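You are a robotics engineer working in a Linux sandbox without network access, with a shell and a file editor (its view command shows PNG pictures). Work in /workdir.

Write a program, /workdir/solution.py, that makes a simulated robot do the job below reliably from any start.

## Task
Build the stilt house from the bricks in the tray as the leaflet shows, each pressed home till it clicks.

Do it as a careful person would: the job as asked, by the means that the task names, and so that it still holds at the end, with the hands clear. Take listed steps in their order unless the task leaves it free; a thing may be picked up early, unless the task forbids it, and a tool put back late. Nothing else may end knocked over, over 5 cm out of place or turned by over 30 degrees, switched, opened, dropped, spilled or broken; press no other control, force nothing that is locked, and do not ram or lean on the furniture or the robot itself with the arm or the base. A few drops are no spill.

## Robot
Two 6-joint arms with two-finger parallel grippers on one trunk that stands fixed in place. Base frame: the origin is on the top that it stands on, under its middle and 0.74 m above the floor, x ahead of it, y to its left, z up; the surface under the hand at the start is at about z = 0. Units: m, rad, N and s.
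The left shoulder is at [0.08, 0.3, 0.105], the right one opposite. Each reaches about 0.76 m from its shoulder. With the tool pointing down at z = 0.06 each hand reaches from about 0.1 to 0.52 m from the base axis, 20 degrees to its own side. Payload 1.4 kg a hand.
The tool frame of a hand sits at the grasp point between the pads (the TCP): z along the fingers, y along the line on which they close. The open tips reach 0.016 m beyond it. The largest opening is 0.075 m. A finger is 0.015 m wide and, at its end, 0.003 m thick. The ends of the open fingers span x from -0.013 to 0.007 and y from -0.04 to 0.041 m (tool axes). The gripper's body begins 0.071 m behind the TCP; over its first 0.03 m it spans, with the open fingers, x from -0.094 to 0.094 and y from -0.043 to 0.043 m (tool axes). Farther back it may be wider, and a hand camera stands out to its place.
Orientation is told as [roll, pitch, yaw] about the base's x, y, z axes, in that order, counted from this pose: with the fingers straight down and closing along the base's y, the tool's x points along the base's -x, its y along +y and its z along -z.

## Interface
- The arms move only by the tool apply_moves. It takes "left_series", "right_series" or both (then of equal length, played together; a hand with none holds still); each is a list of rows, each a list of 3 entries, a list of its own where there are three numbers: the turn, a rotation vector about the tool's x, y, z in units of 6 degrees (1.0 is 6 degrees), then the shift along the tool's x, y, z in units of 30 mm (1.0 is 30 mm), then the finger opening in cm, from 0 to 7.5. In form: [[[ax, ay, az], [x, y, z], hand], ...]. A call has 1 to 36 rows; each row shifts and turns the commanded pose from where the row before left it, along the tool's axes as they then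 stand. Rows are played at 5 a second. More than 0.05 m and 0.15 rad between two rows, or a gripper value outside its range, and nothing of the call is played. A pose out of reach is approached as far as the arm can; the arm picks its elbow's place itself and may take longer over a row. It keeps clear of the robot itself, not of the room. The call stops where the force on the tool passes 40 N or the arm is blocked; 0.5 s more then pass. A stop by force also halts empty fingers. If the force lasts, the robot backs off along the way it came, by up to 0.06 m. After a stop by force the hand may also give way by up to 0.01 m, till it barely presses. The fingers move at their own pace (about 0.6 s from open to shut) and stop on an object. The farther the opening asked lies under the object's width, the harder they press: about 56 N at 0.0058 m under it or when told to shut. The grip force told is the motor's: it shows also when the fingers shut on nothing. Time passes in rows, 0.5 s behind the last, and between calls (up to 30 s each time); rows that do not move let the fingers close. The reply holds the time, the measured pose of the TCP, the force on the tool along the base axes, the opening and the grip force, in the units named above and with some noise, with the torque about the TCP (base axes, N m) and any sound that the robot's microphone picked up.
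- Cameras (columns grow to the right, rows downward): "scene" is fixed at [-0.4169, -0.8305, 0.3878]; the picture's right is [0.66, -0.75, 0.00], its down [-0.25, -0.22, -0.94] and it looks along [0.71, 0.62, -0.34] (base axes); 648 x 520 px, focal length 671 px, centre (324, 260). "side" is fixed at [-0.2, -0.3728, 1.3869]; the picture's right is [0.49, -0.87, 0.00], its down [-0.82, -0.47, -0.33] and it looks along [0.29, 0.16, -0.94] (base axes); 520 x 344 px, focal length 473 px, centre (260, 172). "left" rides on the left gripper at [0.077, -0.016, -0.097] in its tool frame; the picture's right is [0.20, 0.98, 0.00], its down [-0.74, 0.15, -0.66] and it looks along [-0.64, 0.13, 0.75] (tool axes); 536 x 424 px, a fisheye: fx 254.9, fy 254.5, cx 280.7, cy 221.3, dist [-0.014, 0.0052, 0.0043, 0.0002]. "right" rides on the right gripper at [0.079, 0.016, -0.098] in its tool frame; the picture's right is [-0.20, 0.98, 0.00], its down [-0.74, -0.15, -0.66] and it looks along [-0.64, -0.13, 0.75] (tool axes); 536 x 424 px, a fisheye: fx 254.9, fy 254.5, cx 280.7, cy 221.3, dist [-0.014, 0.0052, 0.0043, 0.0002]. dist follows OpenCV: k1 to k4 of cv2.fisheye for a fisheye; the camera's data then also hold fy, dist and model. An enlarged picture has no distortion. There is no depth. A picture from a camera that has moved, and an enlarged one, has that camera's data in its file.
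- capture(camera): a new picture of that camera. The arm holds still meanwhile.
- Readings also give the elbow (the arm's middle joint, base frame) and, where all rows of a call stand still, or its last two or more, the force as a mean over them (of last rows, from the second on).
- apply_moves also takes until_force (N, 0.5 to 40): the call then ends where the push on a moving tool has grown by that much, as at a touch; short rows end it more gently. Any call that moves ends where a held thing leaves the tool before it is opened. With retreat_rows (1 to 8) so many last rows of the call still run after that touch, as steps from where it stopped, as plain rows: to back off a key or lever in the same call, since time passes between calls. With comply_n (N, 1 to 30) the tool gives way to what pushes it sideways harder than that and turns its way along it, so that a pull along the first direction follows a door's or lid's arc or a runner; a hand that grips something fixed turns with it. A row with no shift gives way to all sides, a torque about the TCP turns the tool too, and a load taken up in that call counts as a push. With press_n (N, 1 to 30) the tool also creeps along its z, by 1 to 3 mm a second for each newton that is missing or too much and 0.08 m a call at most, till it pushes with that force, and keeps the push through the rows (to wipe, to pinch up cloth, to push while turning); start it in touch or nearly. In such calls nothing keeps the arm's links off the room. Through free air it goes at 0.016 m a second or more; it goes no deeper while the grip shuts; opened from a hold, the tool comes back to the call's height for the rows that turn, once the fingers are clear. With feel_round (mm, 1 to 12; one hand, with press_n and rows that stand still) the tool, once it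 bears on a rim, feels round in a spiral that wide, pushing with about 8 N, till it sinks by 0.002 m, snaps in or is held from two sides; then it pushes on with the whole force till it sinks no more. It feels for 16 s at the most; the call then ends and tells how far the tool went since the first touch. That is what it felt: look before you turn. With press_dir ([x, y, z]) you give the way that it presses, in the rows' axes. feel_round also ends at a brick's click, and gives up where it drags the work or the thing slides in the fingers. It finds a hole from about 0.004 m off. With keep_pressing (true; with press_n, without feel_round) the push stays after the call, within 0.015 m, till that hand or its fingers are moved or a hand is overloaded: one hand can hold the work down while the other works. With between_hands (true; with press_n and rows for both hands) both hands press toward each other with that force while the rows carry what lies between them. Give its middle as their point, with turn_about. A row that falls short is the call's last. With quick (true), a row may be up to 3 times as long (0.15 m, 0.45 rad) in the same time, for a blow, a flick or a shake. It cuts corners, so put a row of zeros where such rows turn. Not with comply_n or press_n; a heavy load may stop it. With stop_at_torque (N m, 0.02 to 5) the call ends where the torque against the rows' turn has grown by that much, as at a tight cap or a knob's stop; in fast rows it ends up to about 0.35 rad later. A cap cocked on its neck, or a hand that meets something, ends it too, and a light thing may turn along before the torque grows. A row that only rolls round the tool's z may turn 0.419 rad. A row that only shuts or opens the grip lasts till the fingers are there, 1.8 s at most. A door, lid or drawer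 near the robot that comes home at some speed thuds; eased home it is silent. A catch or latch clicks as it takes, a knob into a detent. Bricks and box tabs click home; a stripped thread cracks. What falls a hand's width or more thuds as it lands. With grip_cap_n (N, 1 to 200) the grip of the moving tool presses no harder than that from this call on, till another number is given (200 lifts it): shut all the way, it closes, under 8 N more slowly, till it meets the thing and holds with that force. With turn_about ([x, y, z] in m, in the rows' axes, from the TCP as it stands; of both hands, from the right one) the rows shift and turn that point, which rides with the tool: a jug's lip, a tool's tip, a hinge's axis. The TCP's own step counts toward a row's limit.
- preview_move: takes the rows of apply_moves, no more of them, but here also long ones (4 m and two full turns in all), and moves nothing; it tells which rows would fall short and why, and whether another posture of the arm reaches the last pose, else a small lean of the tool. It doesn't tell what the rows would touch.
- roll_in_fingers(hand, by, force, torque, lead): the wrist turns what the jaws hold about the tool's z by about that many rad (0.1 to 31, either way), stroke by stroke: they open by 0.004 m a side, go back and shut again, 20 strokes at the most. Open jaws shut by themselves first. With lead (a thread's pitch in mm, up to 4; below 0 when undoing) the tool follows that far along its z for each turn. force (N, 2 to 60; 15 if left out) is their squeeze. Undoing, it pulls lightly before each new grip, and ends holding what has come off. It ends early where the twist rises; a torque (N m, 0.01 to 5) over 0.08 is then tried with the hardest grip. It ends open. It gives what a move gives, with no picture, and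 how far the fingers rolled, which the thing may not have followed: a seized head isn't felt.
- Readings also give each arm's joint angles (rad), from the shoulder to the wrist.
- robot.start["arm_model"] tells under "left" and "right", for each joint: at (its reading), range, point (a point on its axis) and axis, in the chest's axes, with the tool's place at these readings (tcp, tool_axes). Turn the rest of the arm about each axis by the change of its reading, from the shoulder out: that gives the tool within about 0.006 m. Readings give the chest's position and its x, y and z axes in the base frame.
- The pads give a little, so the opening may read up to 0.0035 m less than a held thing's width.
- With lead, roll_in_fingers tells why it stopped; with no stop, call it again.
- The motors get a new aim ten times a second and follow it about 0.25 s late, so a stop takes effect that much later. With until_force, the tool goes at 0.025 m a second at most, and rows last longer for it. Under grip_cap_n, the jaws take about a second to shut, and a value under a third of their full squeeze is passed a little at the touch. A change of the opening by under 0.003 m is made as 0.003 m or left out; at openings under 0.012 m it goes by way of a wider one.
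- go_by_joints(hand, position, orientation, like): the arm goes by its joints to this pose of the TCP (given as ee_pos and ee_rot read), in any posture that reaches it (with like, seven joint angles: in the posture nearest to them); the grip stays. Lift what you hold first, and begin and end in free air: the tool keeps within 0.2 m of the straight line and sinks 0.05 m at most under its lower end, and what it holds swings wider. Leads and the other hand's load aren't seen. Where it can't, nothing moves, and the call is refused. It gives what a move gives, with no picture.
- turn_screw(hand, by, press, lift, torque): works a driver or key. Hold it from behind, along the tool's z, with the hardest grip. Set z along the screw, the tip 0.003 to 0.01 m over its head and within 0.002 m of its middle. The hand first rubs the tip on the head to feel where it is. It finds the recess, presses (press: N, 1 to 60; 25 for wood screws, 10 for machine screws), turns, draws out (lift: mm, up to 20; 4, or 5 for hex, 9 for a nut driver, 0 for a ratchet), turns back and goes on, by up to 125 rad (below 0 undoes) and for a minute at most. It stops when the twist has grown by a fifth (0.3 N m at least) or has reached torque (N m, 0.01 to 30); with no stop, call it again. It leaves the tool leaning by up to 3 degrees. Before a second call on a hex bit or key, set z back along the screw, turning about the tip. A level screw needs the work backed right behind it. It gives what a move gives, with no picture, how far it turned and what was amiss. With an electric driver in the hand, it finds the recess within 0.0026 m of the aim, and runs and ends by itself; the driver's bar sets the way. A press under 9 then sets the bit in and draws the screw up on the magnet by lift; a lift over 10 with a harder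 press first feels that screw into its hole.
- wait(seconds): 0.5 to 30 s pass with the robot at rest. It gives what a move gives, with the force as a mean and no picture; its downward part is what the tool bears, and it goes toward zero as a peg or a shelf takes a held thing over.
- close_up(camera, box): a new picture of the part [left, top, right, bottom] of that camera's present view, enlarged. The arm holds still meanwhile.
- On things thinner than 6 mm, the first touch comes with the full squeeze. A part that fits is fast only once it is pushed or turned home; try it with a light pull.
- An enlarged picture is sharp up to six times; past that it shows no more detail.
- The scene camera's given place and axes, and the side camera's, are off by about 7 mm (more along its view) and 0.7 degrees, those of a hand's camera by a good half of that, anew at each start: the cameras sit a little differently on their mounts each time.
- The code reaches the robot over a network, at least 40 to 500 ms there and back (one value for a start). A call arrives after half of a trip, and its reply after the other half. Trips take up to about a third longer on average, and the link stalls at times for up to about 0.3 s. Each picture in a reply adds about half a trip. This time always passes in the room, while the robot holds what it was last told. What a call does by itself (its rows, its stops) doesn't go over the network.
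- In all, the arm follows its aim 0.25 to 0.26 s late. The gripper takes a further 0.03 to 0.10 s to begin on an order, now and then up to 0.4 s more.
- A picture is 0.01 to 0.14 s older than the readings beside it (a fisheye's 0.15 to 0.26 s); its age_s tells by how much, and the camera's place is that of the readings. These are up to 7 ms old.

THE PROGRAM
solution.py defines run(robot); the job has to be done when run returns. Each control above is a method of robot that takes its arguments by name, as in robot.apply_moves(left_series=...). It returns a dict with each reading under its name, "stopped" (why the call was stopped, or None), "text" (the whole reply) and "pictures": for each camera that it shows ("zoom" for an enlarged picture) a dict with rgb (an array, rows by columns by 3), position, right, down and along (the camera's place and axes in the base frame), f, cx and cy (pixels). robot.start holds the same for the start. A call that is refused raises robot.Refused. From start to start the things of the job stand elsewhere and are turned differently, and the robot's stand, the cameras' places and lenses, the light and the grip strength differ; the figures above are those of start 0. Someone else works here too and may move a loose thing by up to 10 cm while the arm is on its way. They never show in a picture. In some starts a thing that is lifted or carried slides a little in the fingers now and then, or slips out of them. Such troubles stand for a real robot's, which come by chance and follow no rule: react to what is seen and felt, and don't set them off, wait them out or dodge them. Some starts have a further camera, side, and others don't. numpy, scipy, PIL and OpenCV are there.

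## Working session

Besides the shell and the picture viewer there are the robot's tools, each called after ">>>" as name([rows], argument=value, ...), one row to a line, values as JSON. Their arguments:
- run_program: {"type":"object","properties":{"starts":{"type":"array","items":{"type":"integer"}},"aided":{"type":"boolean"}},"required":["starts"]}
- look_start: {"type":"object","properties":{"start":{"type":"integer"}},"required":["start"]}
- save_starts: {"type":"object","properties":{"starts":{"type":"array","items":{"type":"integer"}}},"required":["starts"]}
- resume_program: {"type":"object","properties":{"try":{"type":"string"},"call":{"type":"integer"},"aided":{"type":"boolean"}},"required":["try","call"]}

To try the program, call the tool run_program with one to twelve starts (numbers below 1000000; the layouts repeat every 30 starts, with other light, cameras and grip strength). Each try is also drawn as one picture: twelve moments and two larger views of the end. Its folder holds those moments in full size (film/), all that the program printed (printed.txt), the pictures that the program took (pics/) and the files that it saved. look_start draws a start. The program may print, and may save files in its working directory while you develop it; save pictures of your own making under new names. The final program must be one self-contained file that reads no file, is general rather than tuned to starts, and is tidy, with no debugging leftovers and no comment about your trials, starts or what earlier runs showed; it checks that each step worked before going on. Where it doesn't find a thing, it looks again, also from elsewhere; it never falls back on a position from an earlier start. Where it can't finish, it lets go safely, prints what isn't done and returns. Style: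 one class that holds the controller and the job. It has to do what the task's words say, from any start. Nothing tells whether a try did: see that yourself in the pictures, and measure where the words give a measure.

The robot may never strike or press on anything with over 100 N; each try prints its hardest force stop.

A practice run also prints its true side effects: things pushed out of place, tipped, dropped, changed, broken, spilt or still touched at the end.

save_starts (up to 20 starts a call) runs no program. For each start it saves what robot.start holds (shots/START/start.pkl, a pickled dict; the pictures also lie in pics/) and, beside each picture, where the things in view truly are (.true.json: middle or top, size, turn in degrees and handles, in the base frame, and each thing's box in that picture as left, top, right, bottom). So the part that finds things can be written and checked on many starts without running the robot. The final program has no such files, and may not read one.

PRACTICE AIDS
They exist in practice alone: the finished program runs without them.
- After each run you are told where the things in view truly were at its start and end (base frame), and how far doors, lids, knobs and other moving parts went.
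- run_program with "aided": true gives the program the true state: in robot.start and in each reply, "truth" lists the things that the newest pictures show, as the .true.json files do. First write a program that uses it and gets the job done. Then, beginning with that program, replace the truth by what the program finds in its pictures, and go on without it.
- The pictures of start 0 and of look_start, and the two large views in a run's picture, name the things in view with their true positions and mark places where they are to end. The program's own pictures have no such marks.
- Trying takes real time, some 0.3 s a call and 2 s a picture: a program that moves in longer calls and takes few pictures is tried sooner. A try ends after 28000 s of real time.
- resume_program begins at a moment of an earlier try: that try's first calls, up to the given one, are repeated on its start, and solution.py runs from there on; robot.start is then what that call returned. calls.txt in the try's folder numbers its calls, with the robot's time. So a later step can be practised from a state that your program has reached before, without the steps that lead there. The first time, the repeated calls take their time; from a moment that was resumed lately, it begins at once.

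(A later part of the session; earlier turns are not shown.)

View /workdir/v/a.png

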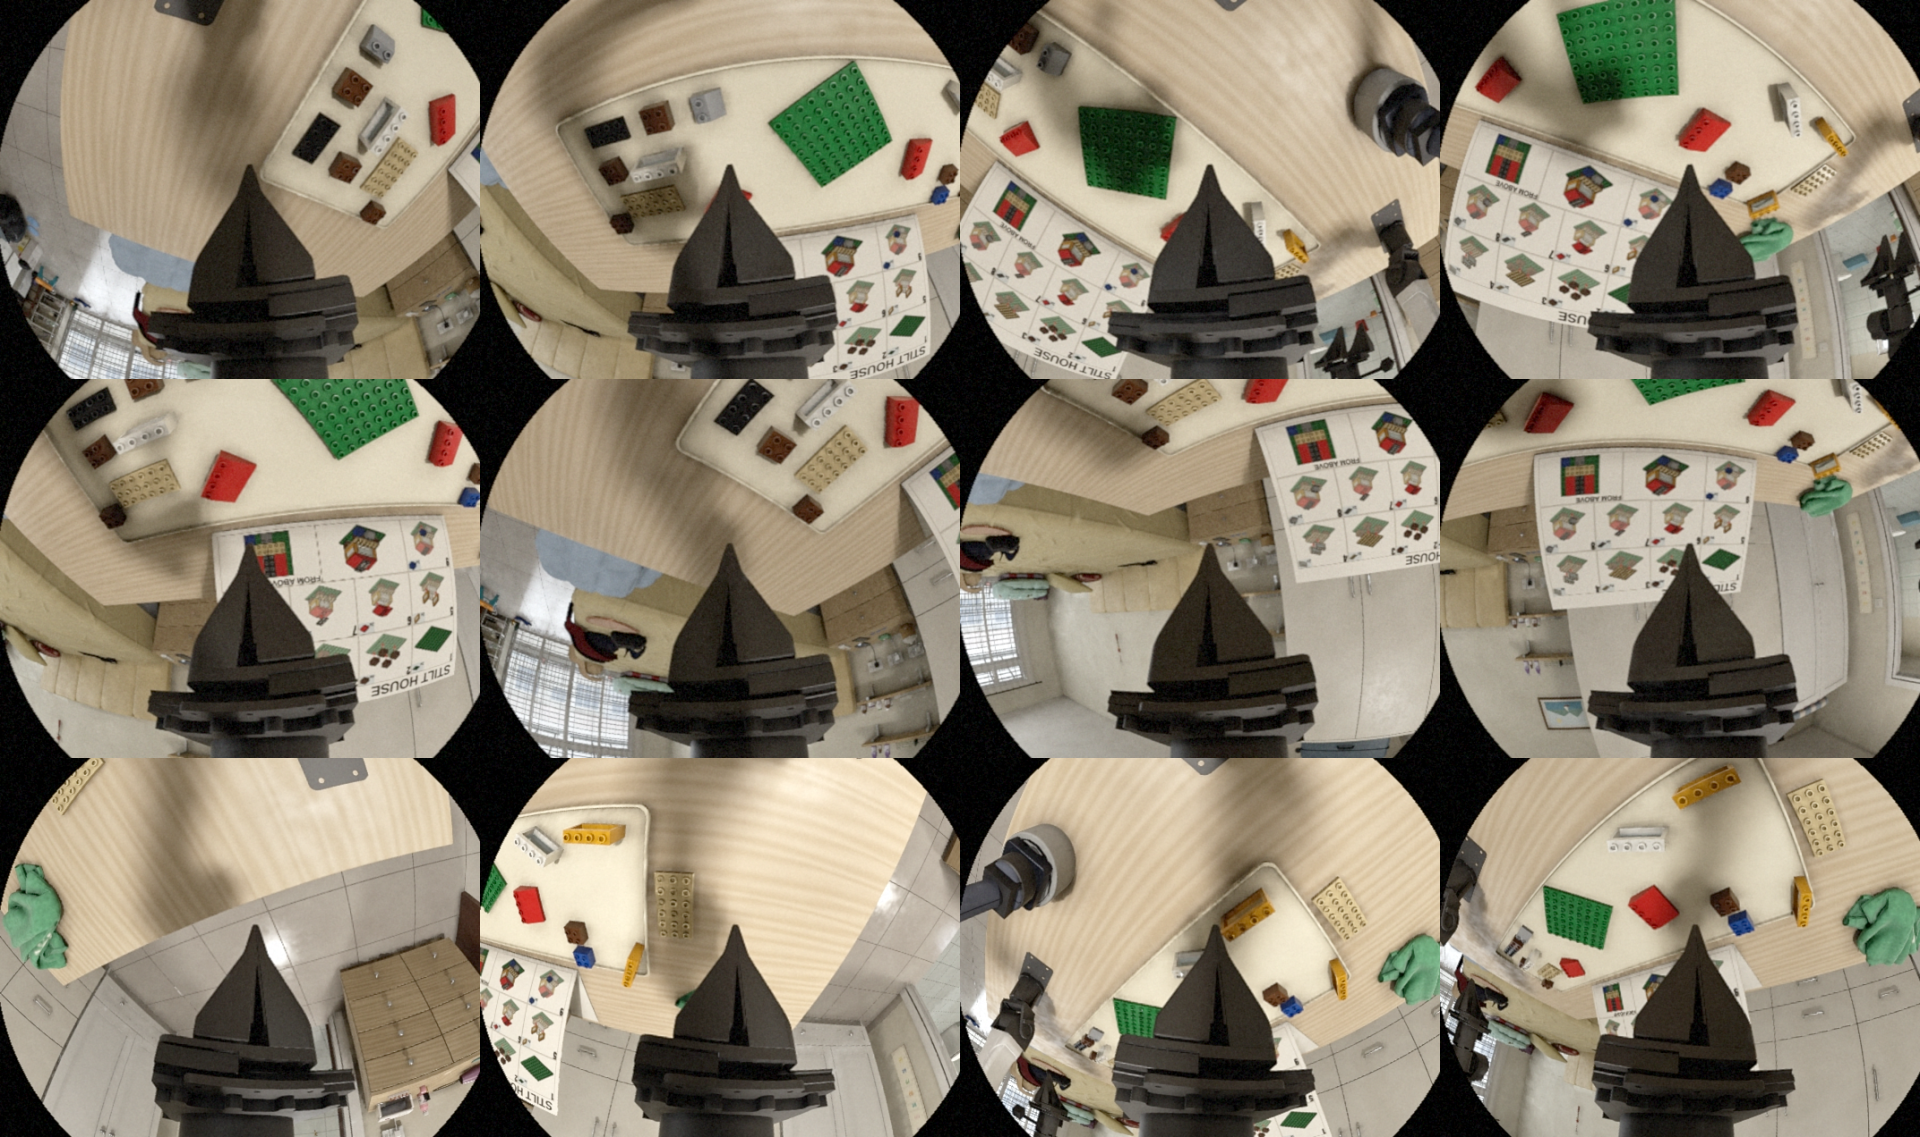

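View /workdir/v/b.png

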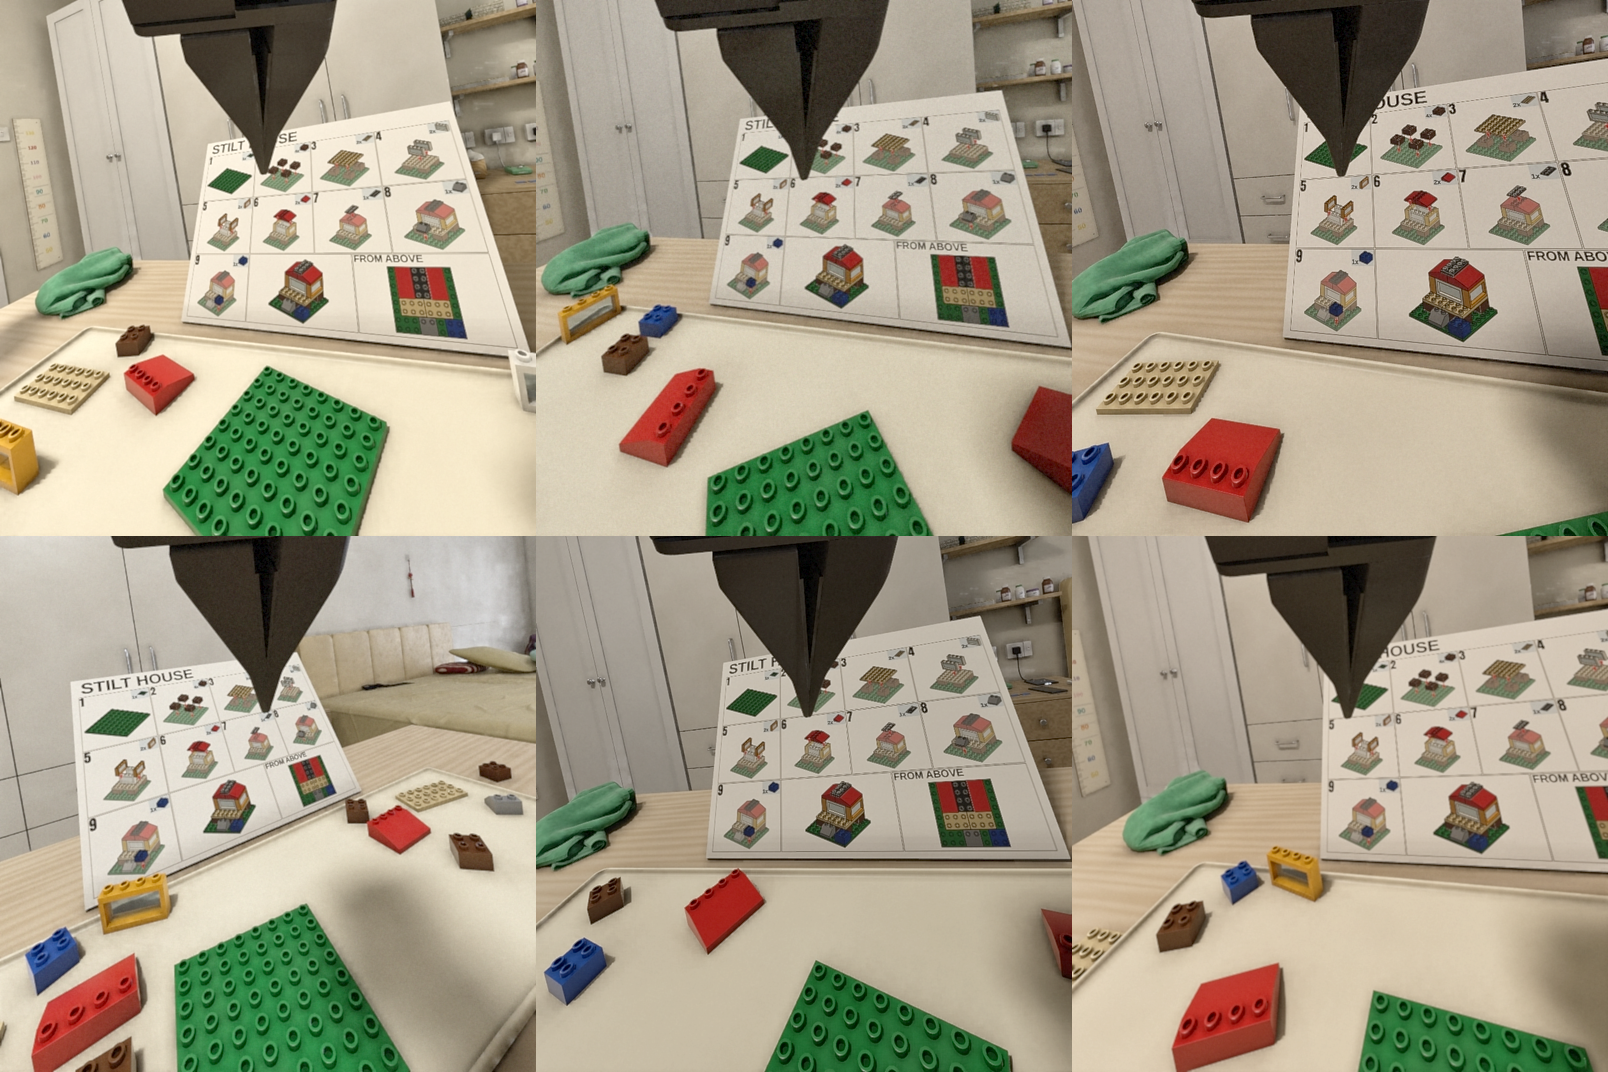

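```bash
cd /workdir && ls && cat geo.py
```

```text
__pycache__
arm.py
body.py
dbg.py
dev.py
exp2.py
exp3.py
geo.py
kin.py
lib0.py
pics
rec.py
runs
shots
solution.py
start0
t1.py
t2.py
t3.py
t4.py
t5.py
t6.py
t7.py
t8.py
t9.py
tools_sheet.py
v
vis.py
from types import SimpleNamespace as NS

import cv2
import numpy as np
from scipy.optimize import least_squares
from scipy.spatial import ConvexHull

# ---------------------------------------------------------------- rigid motions

EYE = np.eye(4)
DOWN = np.diag([-1.0, 1.0, -1.0])


def rx(a):
    c, s = np.cos(a), np.sin(a)
    return np.array([[1, 0, 0], [0, c, -s], [0, s, c]])


def ry(a):
    c, s = np.cos(a), np.sin(a)
    return np.array([[c, 0, s], [0, 1, 0], [-s, 0, c]])


def rz(a):
    c, s = np.cos(a), np.sin(a)
    return np.array([[c, -s, 0], [s, c, 0], [0, 0, 1]])


def rotation(vector):
    return cv2.Rodrigues(np.array(vector, float))[0]


def rotvec(R):
    v = np.array([R[2, 1] - R[1, 2], R[0, 2] - R[2, 0], R[1, 0] - R[0, 1]]) / 2
    s, c = np.linalg.norm(v), (R[0, 0] + R[1, 1] + R[2, 2] - 1) / 2
    if c < -0.99:
        return cv2.Rodrigues(np.ascontiguousarray(R[:3, :3]))[0].ravel()
    return v * np.arctan2(s, c) / s if s > 1e-9 else v


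def pose(R=EYE[:3, :3], p=(0, 0, 0)):
    T = np.eye(4)
    T[:3, :3], T[:3, 3] = R, p
    return T


def shift(x=0.0, y=0.0, z=0.0):
    return pose(p=(x, y, z))


def inverse(T):
    return pose(T[:3, :3].T, -T[:3, :3].T @ T[:3, 3])


def apply(T, points):
    return np.asarray(points) @ T[:3, :3].T + T[:3, 3]


def nudge(x):
    """The pose for a small turn x[:3] and shift x[3:]."""
    return pose(rotation(x[:3]), x[3:])


def gap(A, B):
    """The turn and shift that lead from pose A to pose B, in A's axes."""
    D = inverse(A) @ B
    return np.r_[rotvec(D), D[:3, 3]]


def heading(T):
    return np.arctan2(T[1, 0], T[0, 0])


def wrap(a, period=2 * np.pi):
    return (a + period / 2) % period - period / 2


def norm(v):
    return np.linalg.norm(v, axis=-1)


# ---------------------------------------------------------------- shapes

PITCH, BRICK, PLATE, PLAY = 0.016, 0.0192, 0.0064, 0.0002
STUD_HEIGHT, STUD_RADIUS, HOLE_RADIUS = 0.0045, 0.0046, 0.0028
SLOPE_LIP = 0.00675
WINDOW_SIDE, WINDOW_SILL, WINDOW_LINTEL = 0.005, 0.006, 0.006


def planes_of(corners):
    return np.unique(ConvexHull(corners).equations.round(7), axis=0)


def line_points(a, b, step=0.0015):
    a, b = np.array(a, float), np.array(b, float)
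    n = max(2, int(norm(b - a) / step))
    return a + (np.arange(n)[:, None] + 0.5) / n * (b - a), np.tile((b - a) / norm(b - a), (n, 1))


def make_shape(nx, ny, height, slope=False, window=False):
    """A brick of nx by ny studs about the middle of its underside; a slope falls toward +x.

    edges holds points on its visible edges, each with its tangent and, where one side of the
    edge is known to be the brighter, the way to that side.
    """
    a, b = nx * PITCH / 2 - PLAY, ny * PITCH / 2 - PLAY
    top = [(a, SLOPE_LIP), (PITCH - nx * PITCH / 2, height)] if slope else [(a, height)]
    profile = [(-a, 0), (a, 0)] + top + [(-a, height)]
    outlines = [profile]
    if window:
        w, lo, hi = a - WINDOW_SIDE, WINDOW_SILL, height - WINDOW_LINTEL
        outlines.append([(-w, lo), (w, lo), (w, hi), (-w, hi)])
    lines = [((x, -b, z), (x, b, z)) for x, z in profile]
    lines += [((x0, y, z0), (x1, y, z1)) for o in outlines for y in (-b, b)
              for (x0, z0), (x1, z1) in zip(o, o[1:] + o[:1])]
    edges = [np.c_[p, t, 0 * p] for p, t in (line_points(*line) for line in lines)]
    studs = PITCH * np.array([(i - (nx - 1) / 2, j - (ny - 1) / 2)
                              for i in range(1 if slope else nx) for j in range(ny)])
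    rim = height + STUD_HEIGHT
    for radius, z, n, side in ((STUD_RADIUS, rim, 14, -1), (HOLE_RADIUS, rim, 12, 1), (STUD_RADIUS, height, 10, 1)):
        t = (np.arange(n) + 0.5) * 2 * np.pi / n
        out, along = np.c_[np.cos(t), np.sin(t), 0 * t], np.c_[-np.sin(t), np.cos(t), 0 * t]
        edges += [np.c_[out * radius + (x, y, z), along, side * out] for x, y in studs]
    corners = np.array([(x, y, z) for x, z in profile for y in (-b, b)])
    turns = 1 if slope else 4 if nx == ny else 2
    return NS(edges=np.vstack(edges), corners=corners, planes=planes_of(corners), studs=studs,
              half=np.array([a, b]), height=height, turns=turns, slope=slope, window=window)


def make_shapes():
    return {
    "green": make_shape(8, 8, PLATE),
    "brown": make_shape(2, 2, BRICK),
    "beige": make_shape(6, 3, PLATE),
    "white": make_shape(4, 1, 2 * BRICK, window=True),
    "yellow": make_shape(4, 1, 2 * BRICK, window=True),
    "red": make_shape(3, 4, BRICK, slope=True),
    "black": make_shape(4, 2, PLATE),
    "grey": make_shape(2, 2, BRICK, slope=True),
    "blue": make_shape(2, 2, BRICK),
}
SHAPES = make_shapes()

# The outline of the finger on the tool's +y side as the hand camera sees it; y counts from its pad.
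FINGER_OUTLINE = 1e-3 * np.array([(6.7, 21.6, -45), (6.6, 7.7, -11.2), (6.7, 2.9, 16), (6.7, 0, 16),
                                  (-5.9, 0, 16), (-32.6, 0.9, -15)])
# Cuts through that finger: z, its front and back along x, its thickness.
FINGER_CUTS = 1e-3 * np.array([(16, 6.7, -5.9, 2.9), (-11.2, 6.7, -29.5, 7.7), (-33, 6.7, -52, 16.6),
                               (-46, 6.7, -94, 22), (-62, 6.7, -94, 23)])
TIP = 0.016


def finger_edges(width):
    edges = []
    for side in (1, -1):
        outline = (FINGER_OUTLINE + (0, width / 2, 0)) * (1, side, 1)
        outward = [(0, side, 0), (0, side, 0), (1, 0, 1), (0, -side, 0), (0, -side, 0)]
        for a, b, out in zip(outline, outline[1:], outward):
            p, t = line_points(a, b, 0.001)
            edges.append(np.c_[p, t, np.tile(out, (len(p), 1))])
    return np.vstack(edges)


def finger_solids(width, grow=0.001):
    """Convex pieces that hold the fingers and the gripper's body, in the tool frame."""
    pieces = [[(x, y, z) for x in (0.008, -0.096) for y in (-0.045, 0.045) for z in (-0.056, -0.2)]]
    for side in (1, -1):
        for pair in zip(FINGER_CUTS, FINGER_CUTS[1:]):
            pieces.append([(x, side * (width / 2 + y), z + grow) for z, front, back, thick in pair
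                           for x in (front + grow, back - grow) for y in (-grow, thick + grow)])
    return [NS(corners=np.array(c), planes=planes_of(c), studs=()) for c in pieces]


def hidden(shape, T, points):
    """Which points a shape at T hides from an eye at the origin."""
    back = inverse(T)
    local, eye = apply(back, points), back[:3, 3]
    planes = shape.planes
    at_eye, at_point = planes[:, :3] @ eye + planes[:, 3] + 5e-5, local @ planes[:, :3].T + planes[:, 3] + 5e-5
    out = ~((at_eye >= 0) & (at_point >= 0)).any(1)
    at_point = at_point[out]
    t = at_eye / (at_eye - at_point + 1e-12)
    out[out] = (np.where((at_eye > 0) & (at_point < 0), t, 0).max(1)
                < np.where((at_eye < 0) & (at_point > 0), t, 1).min(1))
    if len(shape.studs):
        ray = local - eye
        t = (np.array([shape.height, shape.height + STUD_HEIGHT - 5e-5]) - eye[2]) / (ray[:, 2:] + 1e-12)
        lo, hi = np.clip(t.min(1), 0, 1), np.clip(t.max(1), 0, 1)
        start, run = eye[:2] + lo[:, None] * ray[:, :2], (hi - lo)[:, None] * ray[:, :2]
        i = np.flatnonzero((hi > lo) & ~out & (np.abs(start) < shape.half + 0.01).all(1))
        to_stud, run = shape.studs[None] - start[i, None], run[i, None]
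        s = np.clip((to_stud * run).sum(2) / ((run ** 2).sum(2) + 1e-14), 0, 1)
        out[i] = (norm(to_stud - s[..., None] * run) < STUD_RADIUS - 5e-5).any(1)
    return out


def moved_edges(T, edges):
    R = T[:3, :3].T
    return np.c_[apply(T, edges[:, :3]), edges[:, 3:6] @ R, edges[:, 6:] @ R]


# ---------------------------------------------------------------- pictures

def project(picture, points):
    """Pixels of points given in the camera's frame."""
    x, y, z = np.moveaxis(np.asarray(points), -1, 0)
    if "dist" in picture:
        r = np.hypot(x, y) + 1e-12
        t = np.arctan2(r, z)
        scale = t * (1 + sum(k * t ** (2 * i + 2) for i, k in enumerate(picture["dist"]))) / r
    else:
        scale = 1 / np.maximum(z, 1e-6)
    return np.stack([picture["cx"] - 0.5 + picture["f"] * x * scale,
                     picture["cy"] - 0.5 + picture.get("fy", picture["f"]) * y * scale], -1)


def sample(image, pixels):
    pixels = pixels.astype(np.float32)
    return cv2.remap(image, pixels[..., 0], pixels[..., 1], cv2.INTER_LINEAR, borderMode=cv2.BORDER_REPLICATE)


def make_patch(view, centre, radius, scale):
    """The part of a view round a point, as if seen head-on at so many pixels a metre."""
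    aim = apply(inverse(view.camera), centre)
    ahead = aim / norm(aim)
    right = np.cross((0, 1, 0), ahead)
    right /= norm(right)
    R = np.c_[right, np.cross(ahead, right), ahead]
    half, f = int(radius * scale), scale * norm(aim)
    grid = (np.arange(2 * half) + 0.5 - half) / f
    pixels = project(view.picture, np.stack(np.broadcast_arrays(grid[None], grid[:, None], 1.0), -1) @ R.T)
    source = view.picture["rgb"].astype(np.float32)
    shrink = norm(pixels[half, half + 1] - pixels[half, half])
    source = cv2.GaussianBlur(source, (0, 0), max(0.6, 0.8 * shrink))
    valid = ((pixels > 1) & (pixels < np.array(source.shape[1::-1]) - 2)).all(-1)
    rgb = sample(source, pixels)
    log = np.log(rgb + 20)
    light = np.log(rgb.mean(2) + 20)
    tones = np.dstack([light, (log[..., 0] - log[..., 1]) * 1.2, (log[..., 0] + log[..., 1]) * 0.7 - log[..., 2] * 1.4])
    valid = cv2.erode(valid.astype(np.uint8), np.ones((7, 7), np.uint8), borderValue=0)
    return NS(camera=view.camera @ pose(R), lens=dict(f=f, cx=half, cy=half), rgb=rgb, tones=tones, valid=valid,
              scale=scale, cache={})


def seen_edges(patch, edges, T, solids):
    """Those edge points of a model at T that lie in the patch and that no (shape, pose) hides."""
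    back = inverse(patch.camera)
    points = apply(back @ T, edges[:, :3])
    pixels = np.clip(project(patch.lens, points), 0, len(patch.valid) - 1).astype(int)
    keep = np.flatnonzero((patch.valid[pixels[:, 1], pixels[:, 0]] > 0) & (points[:, 2] > 0.02))
    for shape, place in solids:
        keep = keep[~hidden(shape, back @ place, points[keep])]
    return edges[keep]


def edge_pixels(patch, edges, T):
    """Pixels of edge points, their normals (toward the brighter side) and whether that side is known."""
    e = moved_edges(inverse(patch.camera) @ T, edges)
    pixels = project(patch.lens, e[:, :3])
    along = project(patch.lens, e[:, :3] + 1e-4 * e[:, 3:6]) - pixels
    normals = along[:, ::-1] * (-1, 1) / (norm(along)[:, None] + 1e-12)
    side = ((project(patch.lens, e[:, :3] + 1e-4 * e[:, 6:]) - pixels) * normals).sum(1)
    return pixels, normals * np.where(side < 0, -1, 1)[:, None], edges[:, 6:].any(1)


def saturate(contrast):
    return contrast / (contrast + 0.12)


def find_edges(patch, pixels, normals, signed, reach):
    """Offset and strength of the likeliest edge along each normal."""
    steps = np.arange(-reach - 2, reach + 3)
    line = pixels[:, None] + steps[:, None] * normals[:, None]
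    across = normals[:, None, ::-1] * (1, -1)
    profile = sum(sample(patch.tones, line + k * across) for k in (-1.5, 0, 1.5)) / 3
    slope = profile[:, 2:] - profile[:, :-2]
    strength = np.where(signed[:, None], np.maximum(slope[..., 0], -0.25 * slope[..., 0]), norm(slope))
    inner = strength[:, 1:-1]
    score = ((inner >= strength[:, :-2]) & (inner > strength[:, 2:])) * saturate(inner)
    score = score * np.exp(-0.5 * (steps[2:-2] / (0.6 * reach)) ** 2)
    i, j = np.arange(len(pixels)), score.argmax(1)
    a, b, c = strength[i, j], strength[i, j + 1], strength[i, j + 2]
    found = score[i, j] > 0
    return (steps[j + 2] + 0.5 * (a - c) / np.minimum(a - 2 * b + c, -1e-6)) * found, b * found


def refine(sights, T, prior, spread, reaches=(5, 4, 3, 2, 2)):
    """Fit a model's pose to the edges in one or more (patch, edge points).

    spread tells how far the pose may lie from prior: three turns and three shifts, in its axes.
    """
    stiffness = 4 / np.square(spread)
    for reach in reaches:
        matches = []
        for patch, edges in sights:
            pixels, normals, signed = edge_pixels(patch, edges, T)
            offsets, strength = find_edges(patch, pixels, normals, signed, reach)
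            matches.append((normals, (pixels * normals).sum(1) + offsets, saturate(strength) * (strength > 0.02)))
        for _ in range(3):
            A, b, merits = np.zeros((6, 6)), stiffness * gap(T, prior), []
            for (patch, edges), (normals, wanted, trust) in zip(sights, matches):
                to_camera = inverse(patch.camera) @ T
                points = apply(to_camera, edges[:, :3])
                miss = wanted - (project(patch.lens, points) * normals).sum(1)
                pull = np.c_[normals, -(normals * points[:, :2]).sum(1) / points[:, 2]]
                pull = patch.lens["f"] / points[:, 2:] * pull @ to_camera[:3, :3]
                J = np.c_[np.cross(edges[:, :3], pull), pull]
                weighted = J.T * trust / (1 + (miss / (0.3 * reach)) ** 2)
                A, b = A + weighted @ J, b + weighted @ miss
                merits.append(trust * np.exp(-0.5 * (miss / 0.8) ** 2))
            T = T @ nudge(np.linalg.solve(A + np.diag(stiffness), b))
    merits = np.concatenate(merits)
    return NS(T=T, score=merits.mean(), merits=merits, information=A / 4, count=len(merits))


def responses(patch, margin):
    """Half-size maps of how well an edge fits each pixel: 16 signed directions, then 8 unsigned."""
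    if margin not in patch.cache:
        small = cv2.resize(patch.tones, None, fx=0.5, fy=0.5, interpolation=cv2.INTER_AREA)
        gx, gy = cv2.Sobel(small, -1, 1, 0) / 4, cv2.Sobel(small, -1, 0, 1) / 4
        grey, full = np.hypot(gx[..., 0], gy[..., 0]) + 1e-4, np.sqrt((gx ** 2 + gy ** 2).sum(2)) + 1e-4
        angles = np.arange(16) * np.pi / 8
        maps = [np.maximum((gx[..., 0] * np.cos(a) + gy[..., 0] * np.sin(a)) / grey, 0) ** 3 * saturate(grey)
                for a in angles]
        maps += [(norm(gx * np.cos(a) + gy * np.sin(a)) / full) ** 4 * saturate(full) for a in angles[:8]]
        valid = patch.valid[::2, ::2]
        maps = [cv2.GaussianBlur(m, (0, 0), 0.8) - 0.8 * cv2.GaussianBlur(m, (0, 0), 5) for m in maps]
        patch.cache[margin] = np.array([np.pad(m * valid, margin) for m in maps], np.float32)
    return patch.cache[margin]


def slide(patch, edges, T, reach):
    """Shift a model across the patch to where its edges fit best: the score and the pose."""
    margin = int(reach * patch.scale / 2)
    maps = responses(patch, margin)
    edges = edges[::max(1, len(edges) // 400)]
    pixels, normals, signed = edge_pixels(patch, edges, T)
    bins = np.round(np.arctan2(normals[:, 1], normals[:, 0]) * 8 / np.pi).astype(int)
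    bins = np.where(signed, bins % 16, 16 + bins % 8)
    cells = np.clip(np.round(pixels / 2 - 0.25), 0, len(patch.valid) // 2 - 1).astype(int)
    total = np.zeros((2 * margin + 1,) * 2, np.float32)
    for k, (x, y) in zip(bins, cells):
        total += maps[k, y:y + 2 * margin + 1, x:x + 2 * margin + 1]
    row, column = np.unravel_index(total.argmax(), total.shape)
    depth = apply(inverse(patch.camera) @ T, edges[:, :3].mean(0))[2]
    step = patch.camera[:3, :2] @ (np.array([column, row]) - margin) * 2 * depth / patch.lens["f"]
    return total.max() / len(edges), shift(*step) @ T
```

```bash
cd /workdir && cat arm.py && cat body.py
```

```text
from geo import *

# ---------------------------------------------------------------- arms

JOINT_RANGE = np.array([(-2.583, -1.536, 0.035, -1.536, 0.035, -2.059), (3.019, 2.059, 3.054, 1.536, 3.107, 2.059)])
SHOULDER, UPPER_ARM, FOREARM = np.array([0.02, 0, 0.105]), 0.264, np.array([-0.06, 0, 0.245])
WRIST, HAND = 0.074, np.array([0.044, 0, 0.1663])
# Guesses and spreads of an arm's errors: six joint offsets, the give of four joints under the
# arm's weight, and the camera's turn and shift on its mount.
ERROR_GUESS = np.r_[np.zeros(6), 0.001, 0.002, 0.025, 0.02, np.zeros(6)]
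ERROR_SPREAD = np.r_[0.02, 0.02, 0.02, 0.05, 0.04, 0.07, 0.001, 0.002, 0.005, 0.01, [0.005] * 3, [0.0005] * 3]


def foot(side):
    return np.array([0.06, -0.3 * side, 0])


def links(side, q):
    """Where the shoulder, the elbow and the wrist's two joints are, and the tool's pose."""
    turn, pitch = rz(side * q[0]), np.cumsum(q[1:4])
    chain = [SHOULDER, ry(pitch[0])[:, 2] * UPPER_ARM, ry(pitch[1]) @ FOREARM, ry(pitch[2])[:, 2] * WRIST]
    joints = np.cumsum(chain, 0) @ turn.T + foot(side)
    R = turn @ ry(pitch[2] - np.pi) @ rx(side * (np.pi / 2 - q[4])) @ rz(-side * q[5]) @ DOWN
    return joints, pose(R, joints[3] + R @ HAND)


def forward(side, q):
    return links(side, q)[1]


def backward(side, T):
    """The joint angles for a tool pose, whatever their range, or None if it is too far."""
    wrist = T[:3, 3] - T[:3, :3] @ HAND - foot(side)
    turn = np.arctan2(wrist[1], wrist[0])
    M = rz(-turn) @ T[:3, :3] @ DOWN
    pitch, lean, roll = np.arctan2(M[0, 2], M[2, 2]), np.arcsin(-M[1, 2]), np.arctan2(M[1, 0], M[1, 1])
    out, up = np.hypot(*wrist[:2]) - SHOULDER[0] + WRIST * np.sin(pitch), wrist[2] - SHOULDER[2] + WRIST * np.cos(pitch)
    fore = np.hypot(FOREARM[0], FOREARM[2])
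    bend = (out ** 2 + up ** 2 - UPPER_ARM ** 2 - fore ** 2) / (2 * UPPER_ARM * fore)
    if abs(bend) > 1:
        return None
    shoulder = np.arctan2(out, up) - np.arctan2(fore * np.sqrt(1 - bend ** 2), UPPER_ARM + fore * bend)
    elbow = np.arccos(bend) - np.arctan2(FOREARM[0], FOREARM[2])
    return np.array([side * turn, shoulder, elbow, pitch + np.pi - shoulder - elbow, np.pi / 2 - side * lean, -side * roll])


def joint_room(q):
    """How far the joints are from their ends and the elbow from being straight."""
    return -1.0 if q is None else min((q - JOINT_RANGE[0]).min(), (JOINT_RANGE[1] - q).min(), q[2] - 0.45)


def true_joints(side, q, errors):
    """The links' angles for the angles that the motors read."""
    joints, tool = links(side, q)
    hand = apply(tool, (-0.04, 0, -0.11))
    out, across = rz(side * q[0])[:, 0], rz(side * q[0])[:, 1]
    reach = np.r_[joints @ out, hand @ out]
    load = (np.array([(-2.7, 1, 0.5, 0.4, 0.8), (0, -1.7, 0.5, 0.4, 0.8), (0, 0, -1.2, 0.4, 0.8)]) @ reach,
            side * 0.8 * (hand - joints[3]) @ across)
    return q + errors[:6] + np.r_[0, 9.8 * np.hstack(load) * errors[6:10], 0]


def true_tool(arm, q):
    return forward(arm.side, true_joints(arm.side, q, arm.errors))


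def joints_for(arm, T):
    """What the motors have to read for the tool to be truly at T, or None."""
    wanted = backward(arm.side, T)
    if wanted is None:
        return None
    q = wanted - arm.errors[:6]
    for _ in range(2):
        q = q + wanted - true_joints(arm.side, q, arm.errors)
    return q


def read_tool(reply, name):
    roll, pitch, yaw = reply[name + "_ee_rot"]
    return pose(rz(yaw) @ ry(pitch) @ rx(roll) @ DOWN, reply[name + "_ee_pos"])


def read_camera(picture):
    u, _, vt = np.linalg.svd(np.array([picture["right"], picture["down"], picture["along"]]).T)
    return pose(u @ vt, picture["position"])
from arm import *

TRAY = 0.004


class Trouble(Exception):
    """A step did not go as it should."""


def line(side, a, b):
    """Joint angles along the straight way of the tool from one posture to another."""
    A, B = forward(side, a), forward(side, b)
    step = gap(A, B)
    way = [backward(side, A @ nudge(step * t)) for t in np.linspace(0, 1, 3 + int(norm(step[3:]) / 0.006))]
    return sweep(a, b) if any(q is None for q in way) else np.array(way)


def sweep(a, b):
    return np.linspace(a, b, 3 + int(np.abs(b - a).max() / 0.03))


def timed(side, way, pace):
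    """A way's postures row by row, with a soft start and end."""
    poses = [forward(side, q) for q in way]
    steps = np.array([gap(a, b) for a, b in zip(poses, poses[1:])])
    run = np.r_[0, np.cumsum(np.maximum(norm(steps[:, :3]) / 0.125, norm(steps[:, 3:]) / 0.04) / pace + 1e-9)]
    for count in range(1, 999):
        i = np.arange(count) + 0.5
        done = np.cumsum(np.minimum(1, np.minimum(i / 1.5, i[::-1] / 2.5)))
        if done[-1] >= run[-1]:
            return np.array([np.interp(done * run[-1] / done[-1], run, angles) for angles in way.T]).T


def model_edges(pieces):
    return np.vstack([moved_edges(place, shape.edges) for shape, place in pieces])


def placed(pieces, T):
    return [(shape, T @ place) for shape, place in pieces]


class Controller:
    def __init__(self, robot):
        self.robot = robot
        self.arms = self.right, self.left = [self.make_arm(*a) for a in (("right", 1), ("left", -1))]

    def make_arm(self, name, side):
        start = self.robot.start
        tool, lens = read_tool(start, name), start["pictures"][name]
        mount, q = inverse(tool) @ read_camera(lens), backward(side, tool)
        return NS(name=name, side=side, q=q, command=None, lean=np.zeros(6), opening=0.075, width=0.075, held=None,
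                  lag=1e-3 * np.array([(-5, -14, -17, -7, -9, -10), (5, 14, 10, 8, 9, 10)]), lens=lens,
                  told_mount=mount, mount=mount, errors=ERROR_GUESS.copy(), sightings=[])

    # ------------------------------------------------------------ moving

    def call(self, control, **arguments):
        reply = getattr(self.robot, control)(**arguments)
        for arm in self.arms:
            if arm.name + "_ee_pos" in reply:
                q = backward(arm.side, read_tool(reply, arm.name))
                arm.q = np.delete(reply[arm.name + "_joint angles"], 2) if joint_room(q) < 0 else q
                arm.width = reply[arm.name + "_width"]
        self.reply = reply
        return reply

    def resync(self, arm):
        """Put the commanded pose, which a stop leaves unknown, where the hand is."""
        tool = forward(arm.side, arm.q)
        R = tool[:3, :3] @ DOWN
        angles = [np.arctan2(R[2, 1], R[2, 2]), -np.arcsin(R[2, 0]), heading(R)]
        arm.command, arm.lean = arm.q, np.zeros(6)
        self.call("go_by_joints", hand=arm.name, position=tool[:3, 3].tolist(), orientation=[float(a) for a in angles])

    def play(self, arm, commands, **options):
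        """Command these postures, one a row; tells whether all were played."""
        rows, last = [], forward(arm.side, arm.command)
        for q in commands:
            goal = forward(arm.side, q)
            whole = gap(last, goal)
            count = int(max(norm(whole[:3]) / 0.148, norm(whole[3:]) / 0.049)) + 1
            poses = [last @ nudge(whole * i / count) for i in range(count + 1)]
            for step in map(gap, poses, poses[1:]):
                rows.append([(step[:3] / np.radians(6)).tolist(), (step[3:] / 0.03).tolist(), float(100 * arm.opening)])
            last = goal
        for i in range(0, len(rows), 36):
            reply = self.call("apply_moves", **{arm.name + "_series": rows[i:i + 36]}, **options)
            if reply["stopped"] or any("out of reach" in key for key in reply):
                arm.command = None
                return False
        arm.command = None if "press_n" in options else commands[-1]
        return True

    def follow(self, arm, ways, pace=1.0, hold=0, **options):
        """Go along ways of postures, leading each joint by what its friction holds it back."""
        if arm.command is None:
            self.resync(arm)
        commands, last = [], ways[0][0]
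        for way in ways:
            for q in timed(arm.side, way, pace):
                arm.lean = np.where(np.abs(q - last) > 3e-4, np.where(q > last, arm.lag[1], arm.lag[0]), arm.lean)
                commands.append(np.clip(q + arm.lean, JOINT_RANGE[0] + 0.01, JOINT_RANGE[1] - 0.01))
                last = q
        return self.play(arm, commands + commands[-1:] * hold, **options)

    def settle(self, arm, goal, within=0.0005):
        """Bring the joints to a posture in spite of their friction, and learn that friction."""
        if arm.command is None:
            self.resync(arm)
        for _ in range(6):
            miss = gap(forward(arm.side, arm.q), forward(arm.side, goal))
            if norm(miss[3:]) < within and norm(miss[:3]) < 8 * within:
                return True
            way = (goal > arm.q).astype(int)
            moved = np.abs(goal - arm.q) > (0.0005, 0.0005, 0.0005, 0.001, 0.001, 0.002)
            lag, now = arm.lag[way, range(6)], arm.command - arm.q
            lag = np.where(way, np.maximum(lag, now), np.minimum(lag, now))
            command = np.where(moved, goal + lag, arm.command)
            if not self.play(arm, [(arm.command + command) / 2, command]):
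                return False
            arm.lag[way[moved], moved] = np.clip(command - arm.q, -0.03, 0.03)[moved]
            arm.lean = command - goal
        return False

    def grip(self, arm, opening, **options):
        if arm.command is None:
            self.resync(arm)
        arm.opening = float(np.clip(opening, 0, 0.075))
        self.play(arm, [arm.command] * 2, **options)

    def tool(self, arm):
        return true_tool(arm, arm.q)

    # ------------------------------------------------------------ seeing

    def look(self, arm, centre, radius):
        """An enlarged picture of a ball in the room, or None if that is out of view."""
        aim = apply(inverse(self.tool(arm) @ arm.mount), centre)
        middle, half = project(arm.lens, aim), max(45, 1.05 * arm.lens["f"] * np.arctan(radius / norm(aim)))
        size = arm.lens["rgb"].shape[1::-1]
        if (middle < 10).any() or (middle + 10 > size).any():
            return None
        box = np.clip([middle - half, middle + half], 0, size).ravel()
        picture = self.robot.close_up(camera=arm.name, box=box.tolist())["pictures"]["zoom"]
        return self.view_of(arm, picture)

    def view_of(self, arm, picture):
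        q = backward(arm.side, read_camera(picture) @ inverse(arm.told_mount))
        tool = true_tool(arm, q)
        return NS(picture=picture, q=q, tool=tool, camera=tool @ arm.mount @ nudge(arm.errors[10:]),
                  hand=[(solid, tool) for solid in finger_solids(arm.width)])

    def fit(self, view, pieces, guess, spread, reach, turns=(0,), others=(), centre=None, radius=None):
        """Find a model of (shape, pose) pieces within reach of a guessed pose, turned by one of turns."""
        edges = model_edges(pieces)
        if centre is None:
            middle = (edges[:, :3].min(0) + edges[:, :3].max(0)) / 2
            centre, radius = apply(guess, middle), norm(edges[:, :3] - middle).max() + 0.003
        ray = view.camera[:3, 3] - centre
        sharp = view.picture["f"] / norm(ray)

        def seen(patch, T):
            return seen_edges(patch, edges, T, view.hand + list(others) + placed(pieces, T))

        patch = make_patch(view, centre, radius + reach, min(2000, 180 / (radius + reach), 1.5 * sharp))
        depths = np.arange(-2, 3) * 0.03 if spread[5] > 0.01 else [0]
        found = []
        for turn in turns:
            T = guess @ pose(rz(turn))
            e = seen(patch, T)
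            found += [(*slide(patch, e, shift(*ray * depth) @ T, reach), e) for depth in depths if len(e) > 20]
        fits = []
        for _, T, e in sorted(found, key=lambda a: -a[0])[:3]:
            prior = guess @ pose(rz(heading(inverse(guess) @ T))) if len(turns) > 5 else guess
            fits.append((refine([(patch, e)], T, prior, spread), prior))
        if not fits:
            return NS(T=guess, score=0, count=0)
        best, prior = max(fits, key=lambda f: f[0].score)
        patch = make_patch(view, apply(best.T @ inverse(guess), centre), radius, min(3500, 300 / radius, 1.5 * sharp))
        e = seen(patch, best.T)
        if len(e) < 20:
            return NS(T=guess, score=0, count=0)
        best = refine([(patch, e)], best.T, prior, spread)
        best.patch, best.edges = patch, e
        return best

    def find_mount(self, arm):
        """Find where the camera truly sits from how it sees the fingers."""
        sights = []
        for opening in (0.04, 0.075):
            self.grip(arm, opening)
            self.play(arm, [arm.command])
            view = self.look(arm, apply(self.tool(arm), (0, 0, -0.005)), 0.06)
            patch = make_patch(NS(picture=view.picture, camera=arm.told_mount), (0, 0, 0), 0.06, 3000)
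            sights.append((patch, seen_edges(patch, finger_edges(arm.width), EYE, [])))
        ray = arm.told_mount[:3, 3] / norm(arm.told_mount[:3, 3])
        starts = sorted((slide(*sight, shift(*ray * depth), 0.014) for sight in sights
                         for depth in np.linspace(-0.012, 0.012, 13)), key=lambda a: -a[0])
        fit = max((refine(sights, T, EYE, [0.007] * 3 + [0.005] * 3) for _, T in starts[:5]), key=lambda f: f.score)
        arm.mount = inverse(fit.T) @ arm.told_mount
        return fit.score

    def calibrate(self, arm, base, loose):
        """Fit the arm's errors, and the base plate's pose, to all sightings of that plate."""
        def plate(x):
            return base @ pose(rz(x[16]), (x[17], x[18], x[19]))

        def misses(x):
            mount = arm.mount @ nudge(x[10:16])
            seen = [forward(arm.side, true_joints(arm.side, q, x)) @ mount @ X for q, X in arm.sightings]
            return np.r_[np.ravel([gap(T, plate(x)) / np.repeat((0.003, 0.0007), 3) for T in seen]),
                         (x[:16] - ERROR_GUESS) / ERROR_SPREAD, x[16:] / (10 * loose, loose, loose, 0.0002)]

        x = least_squares(misses, np.r_[arm.errors, 0, 0, 0, 0], loss="soft_l1", f_scale=2, x_scale=0.01).x
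        arm.errors = x[:16]
        return plate(x)
```

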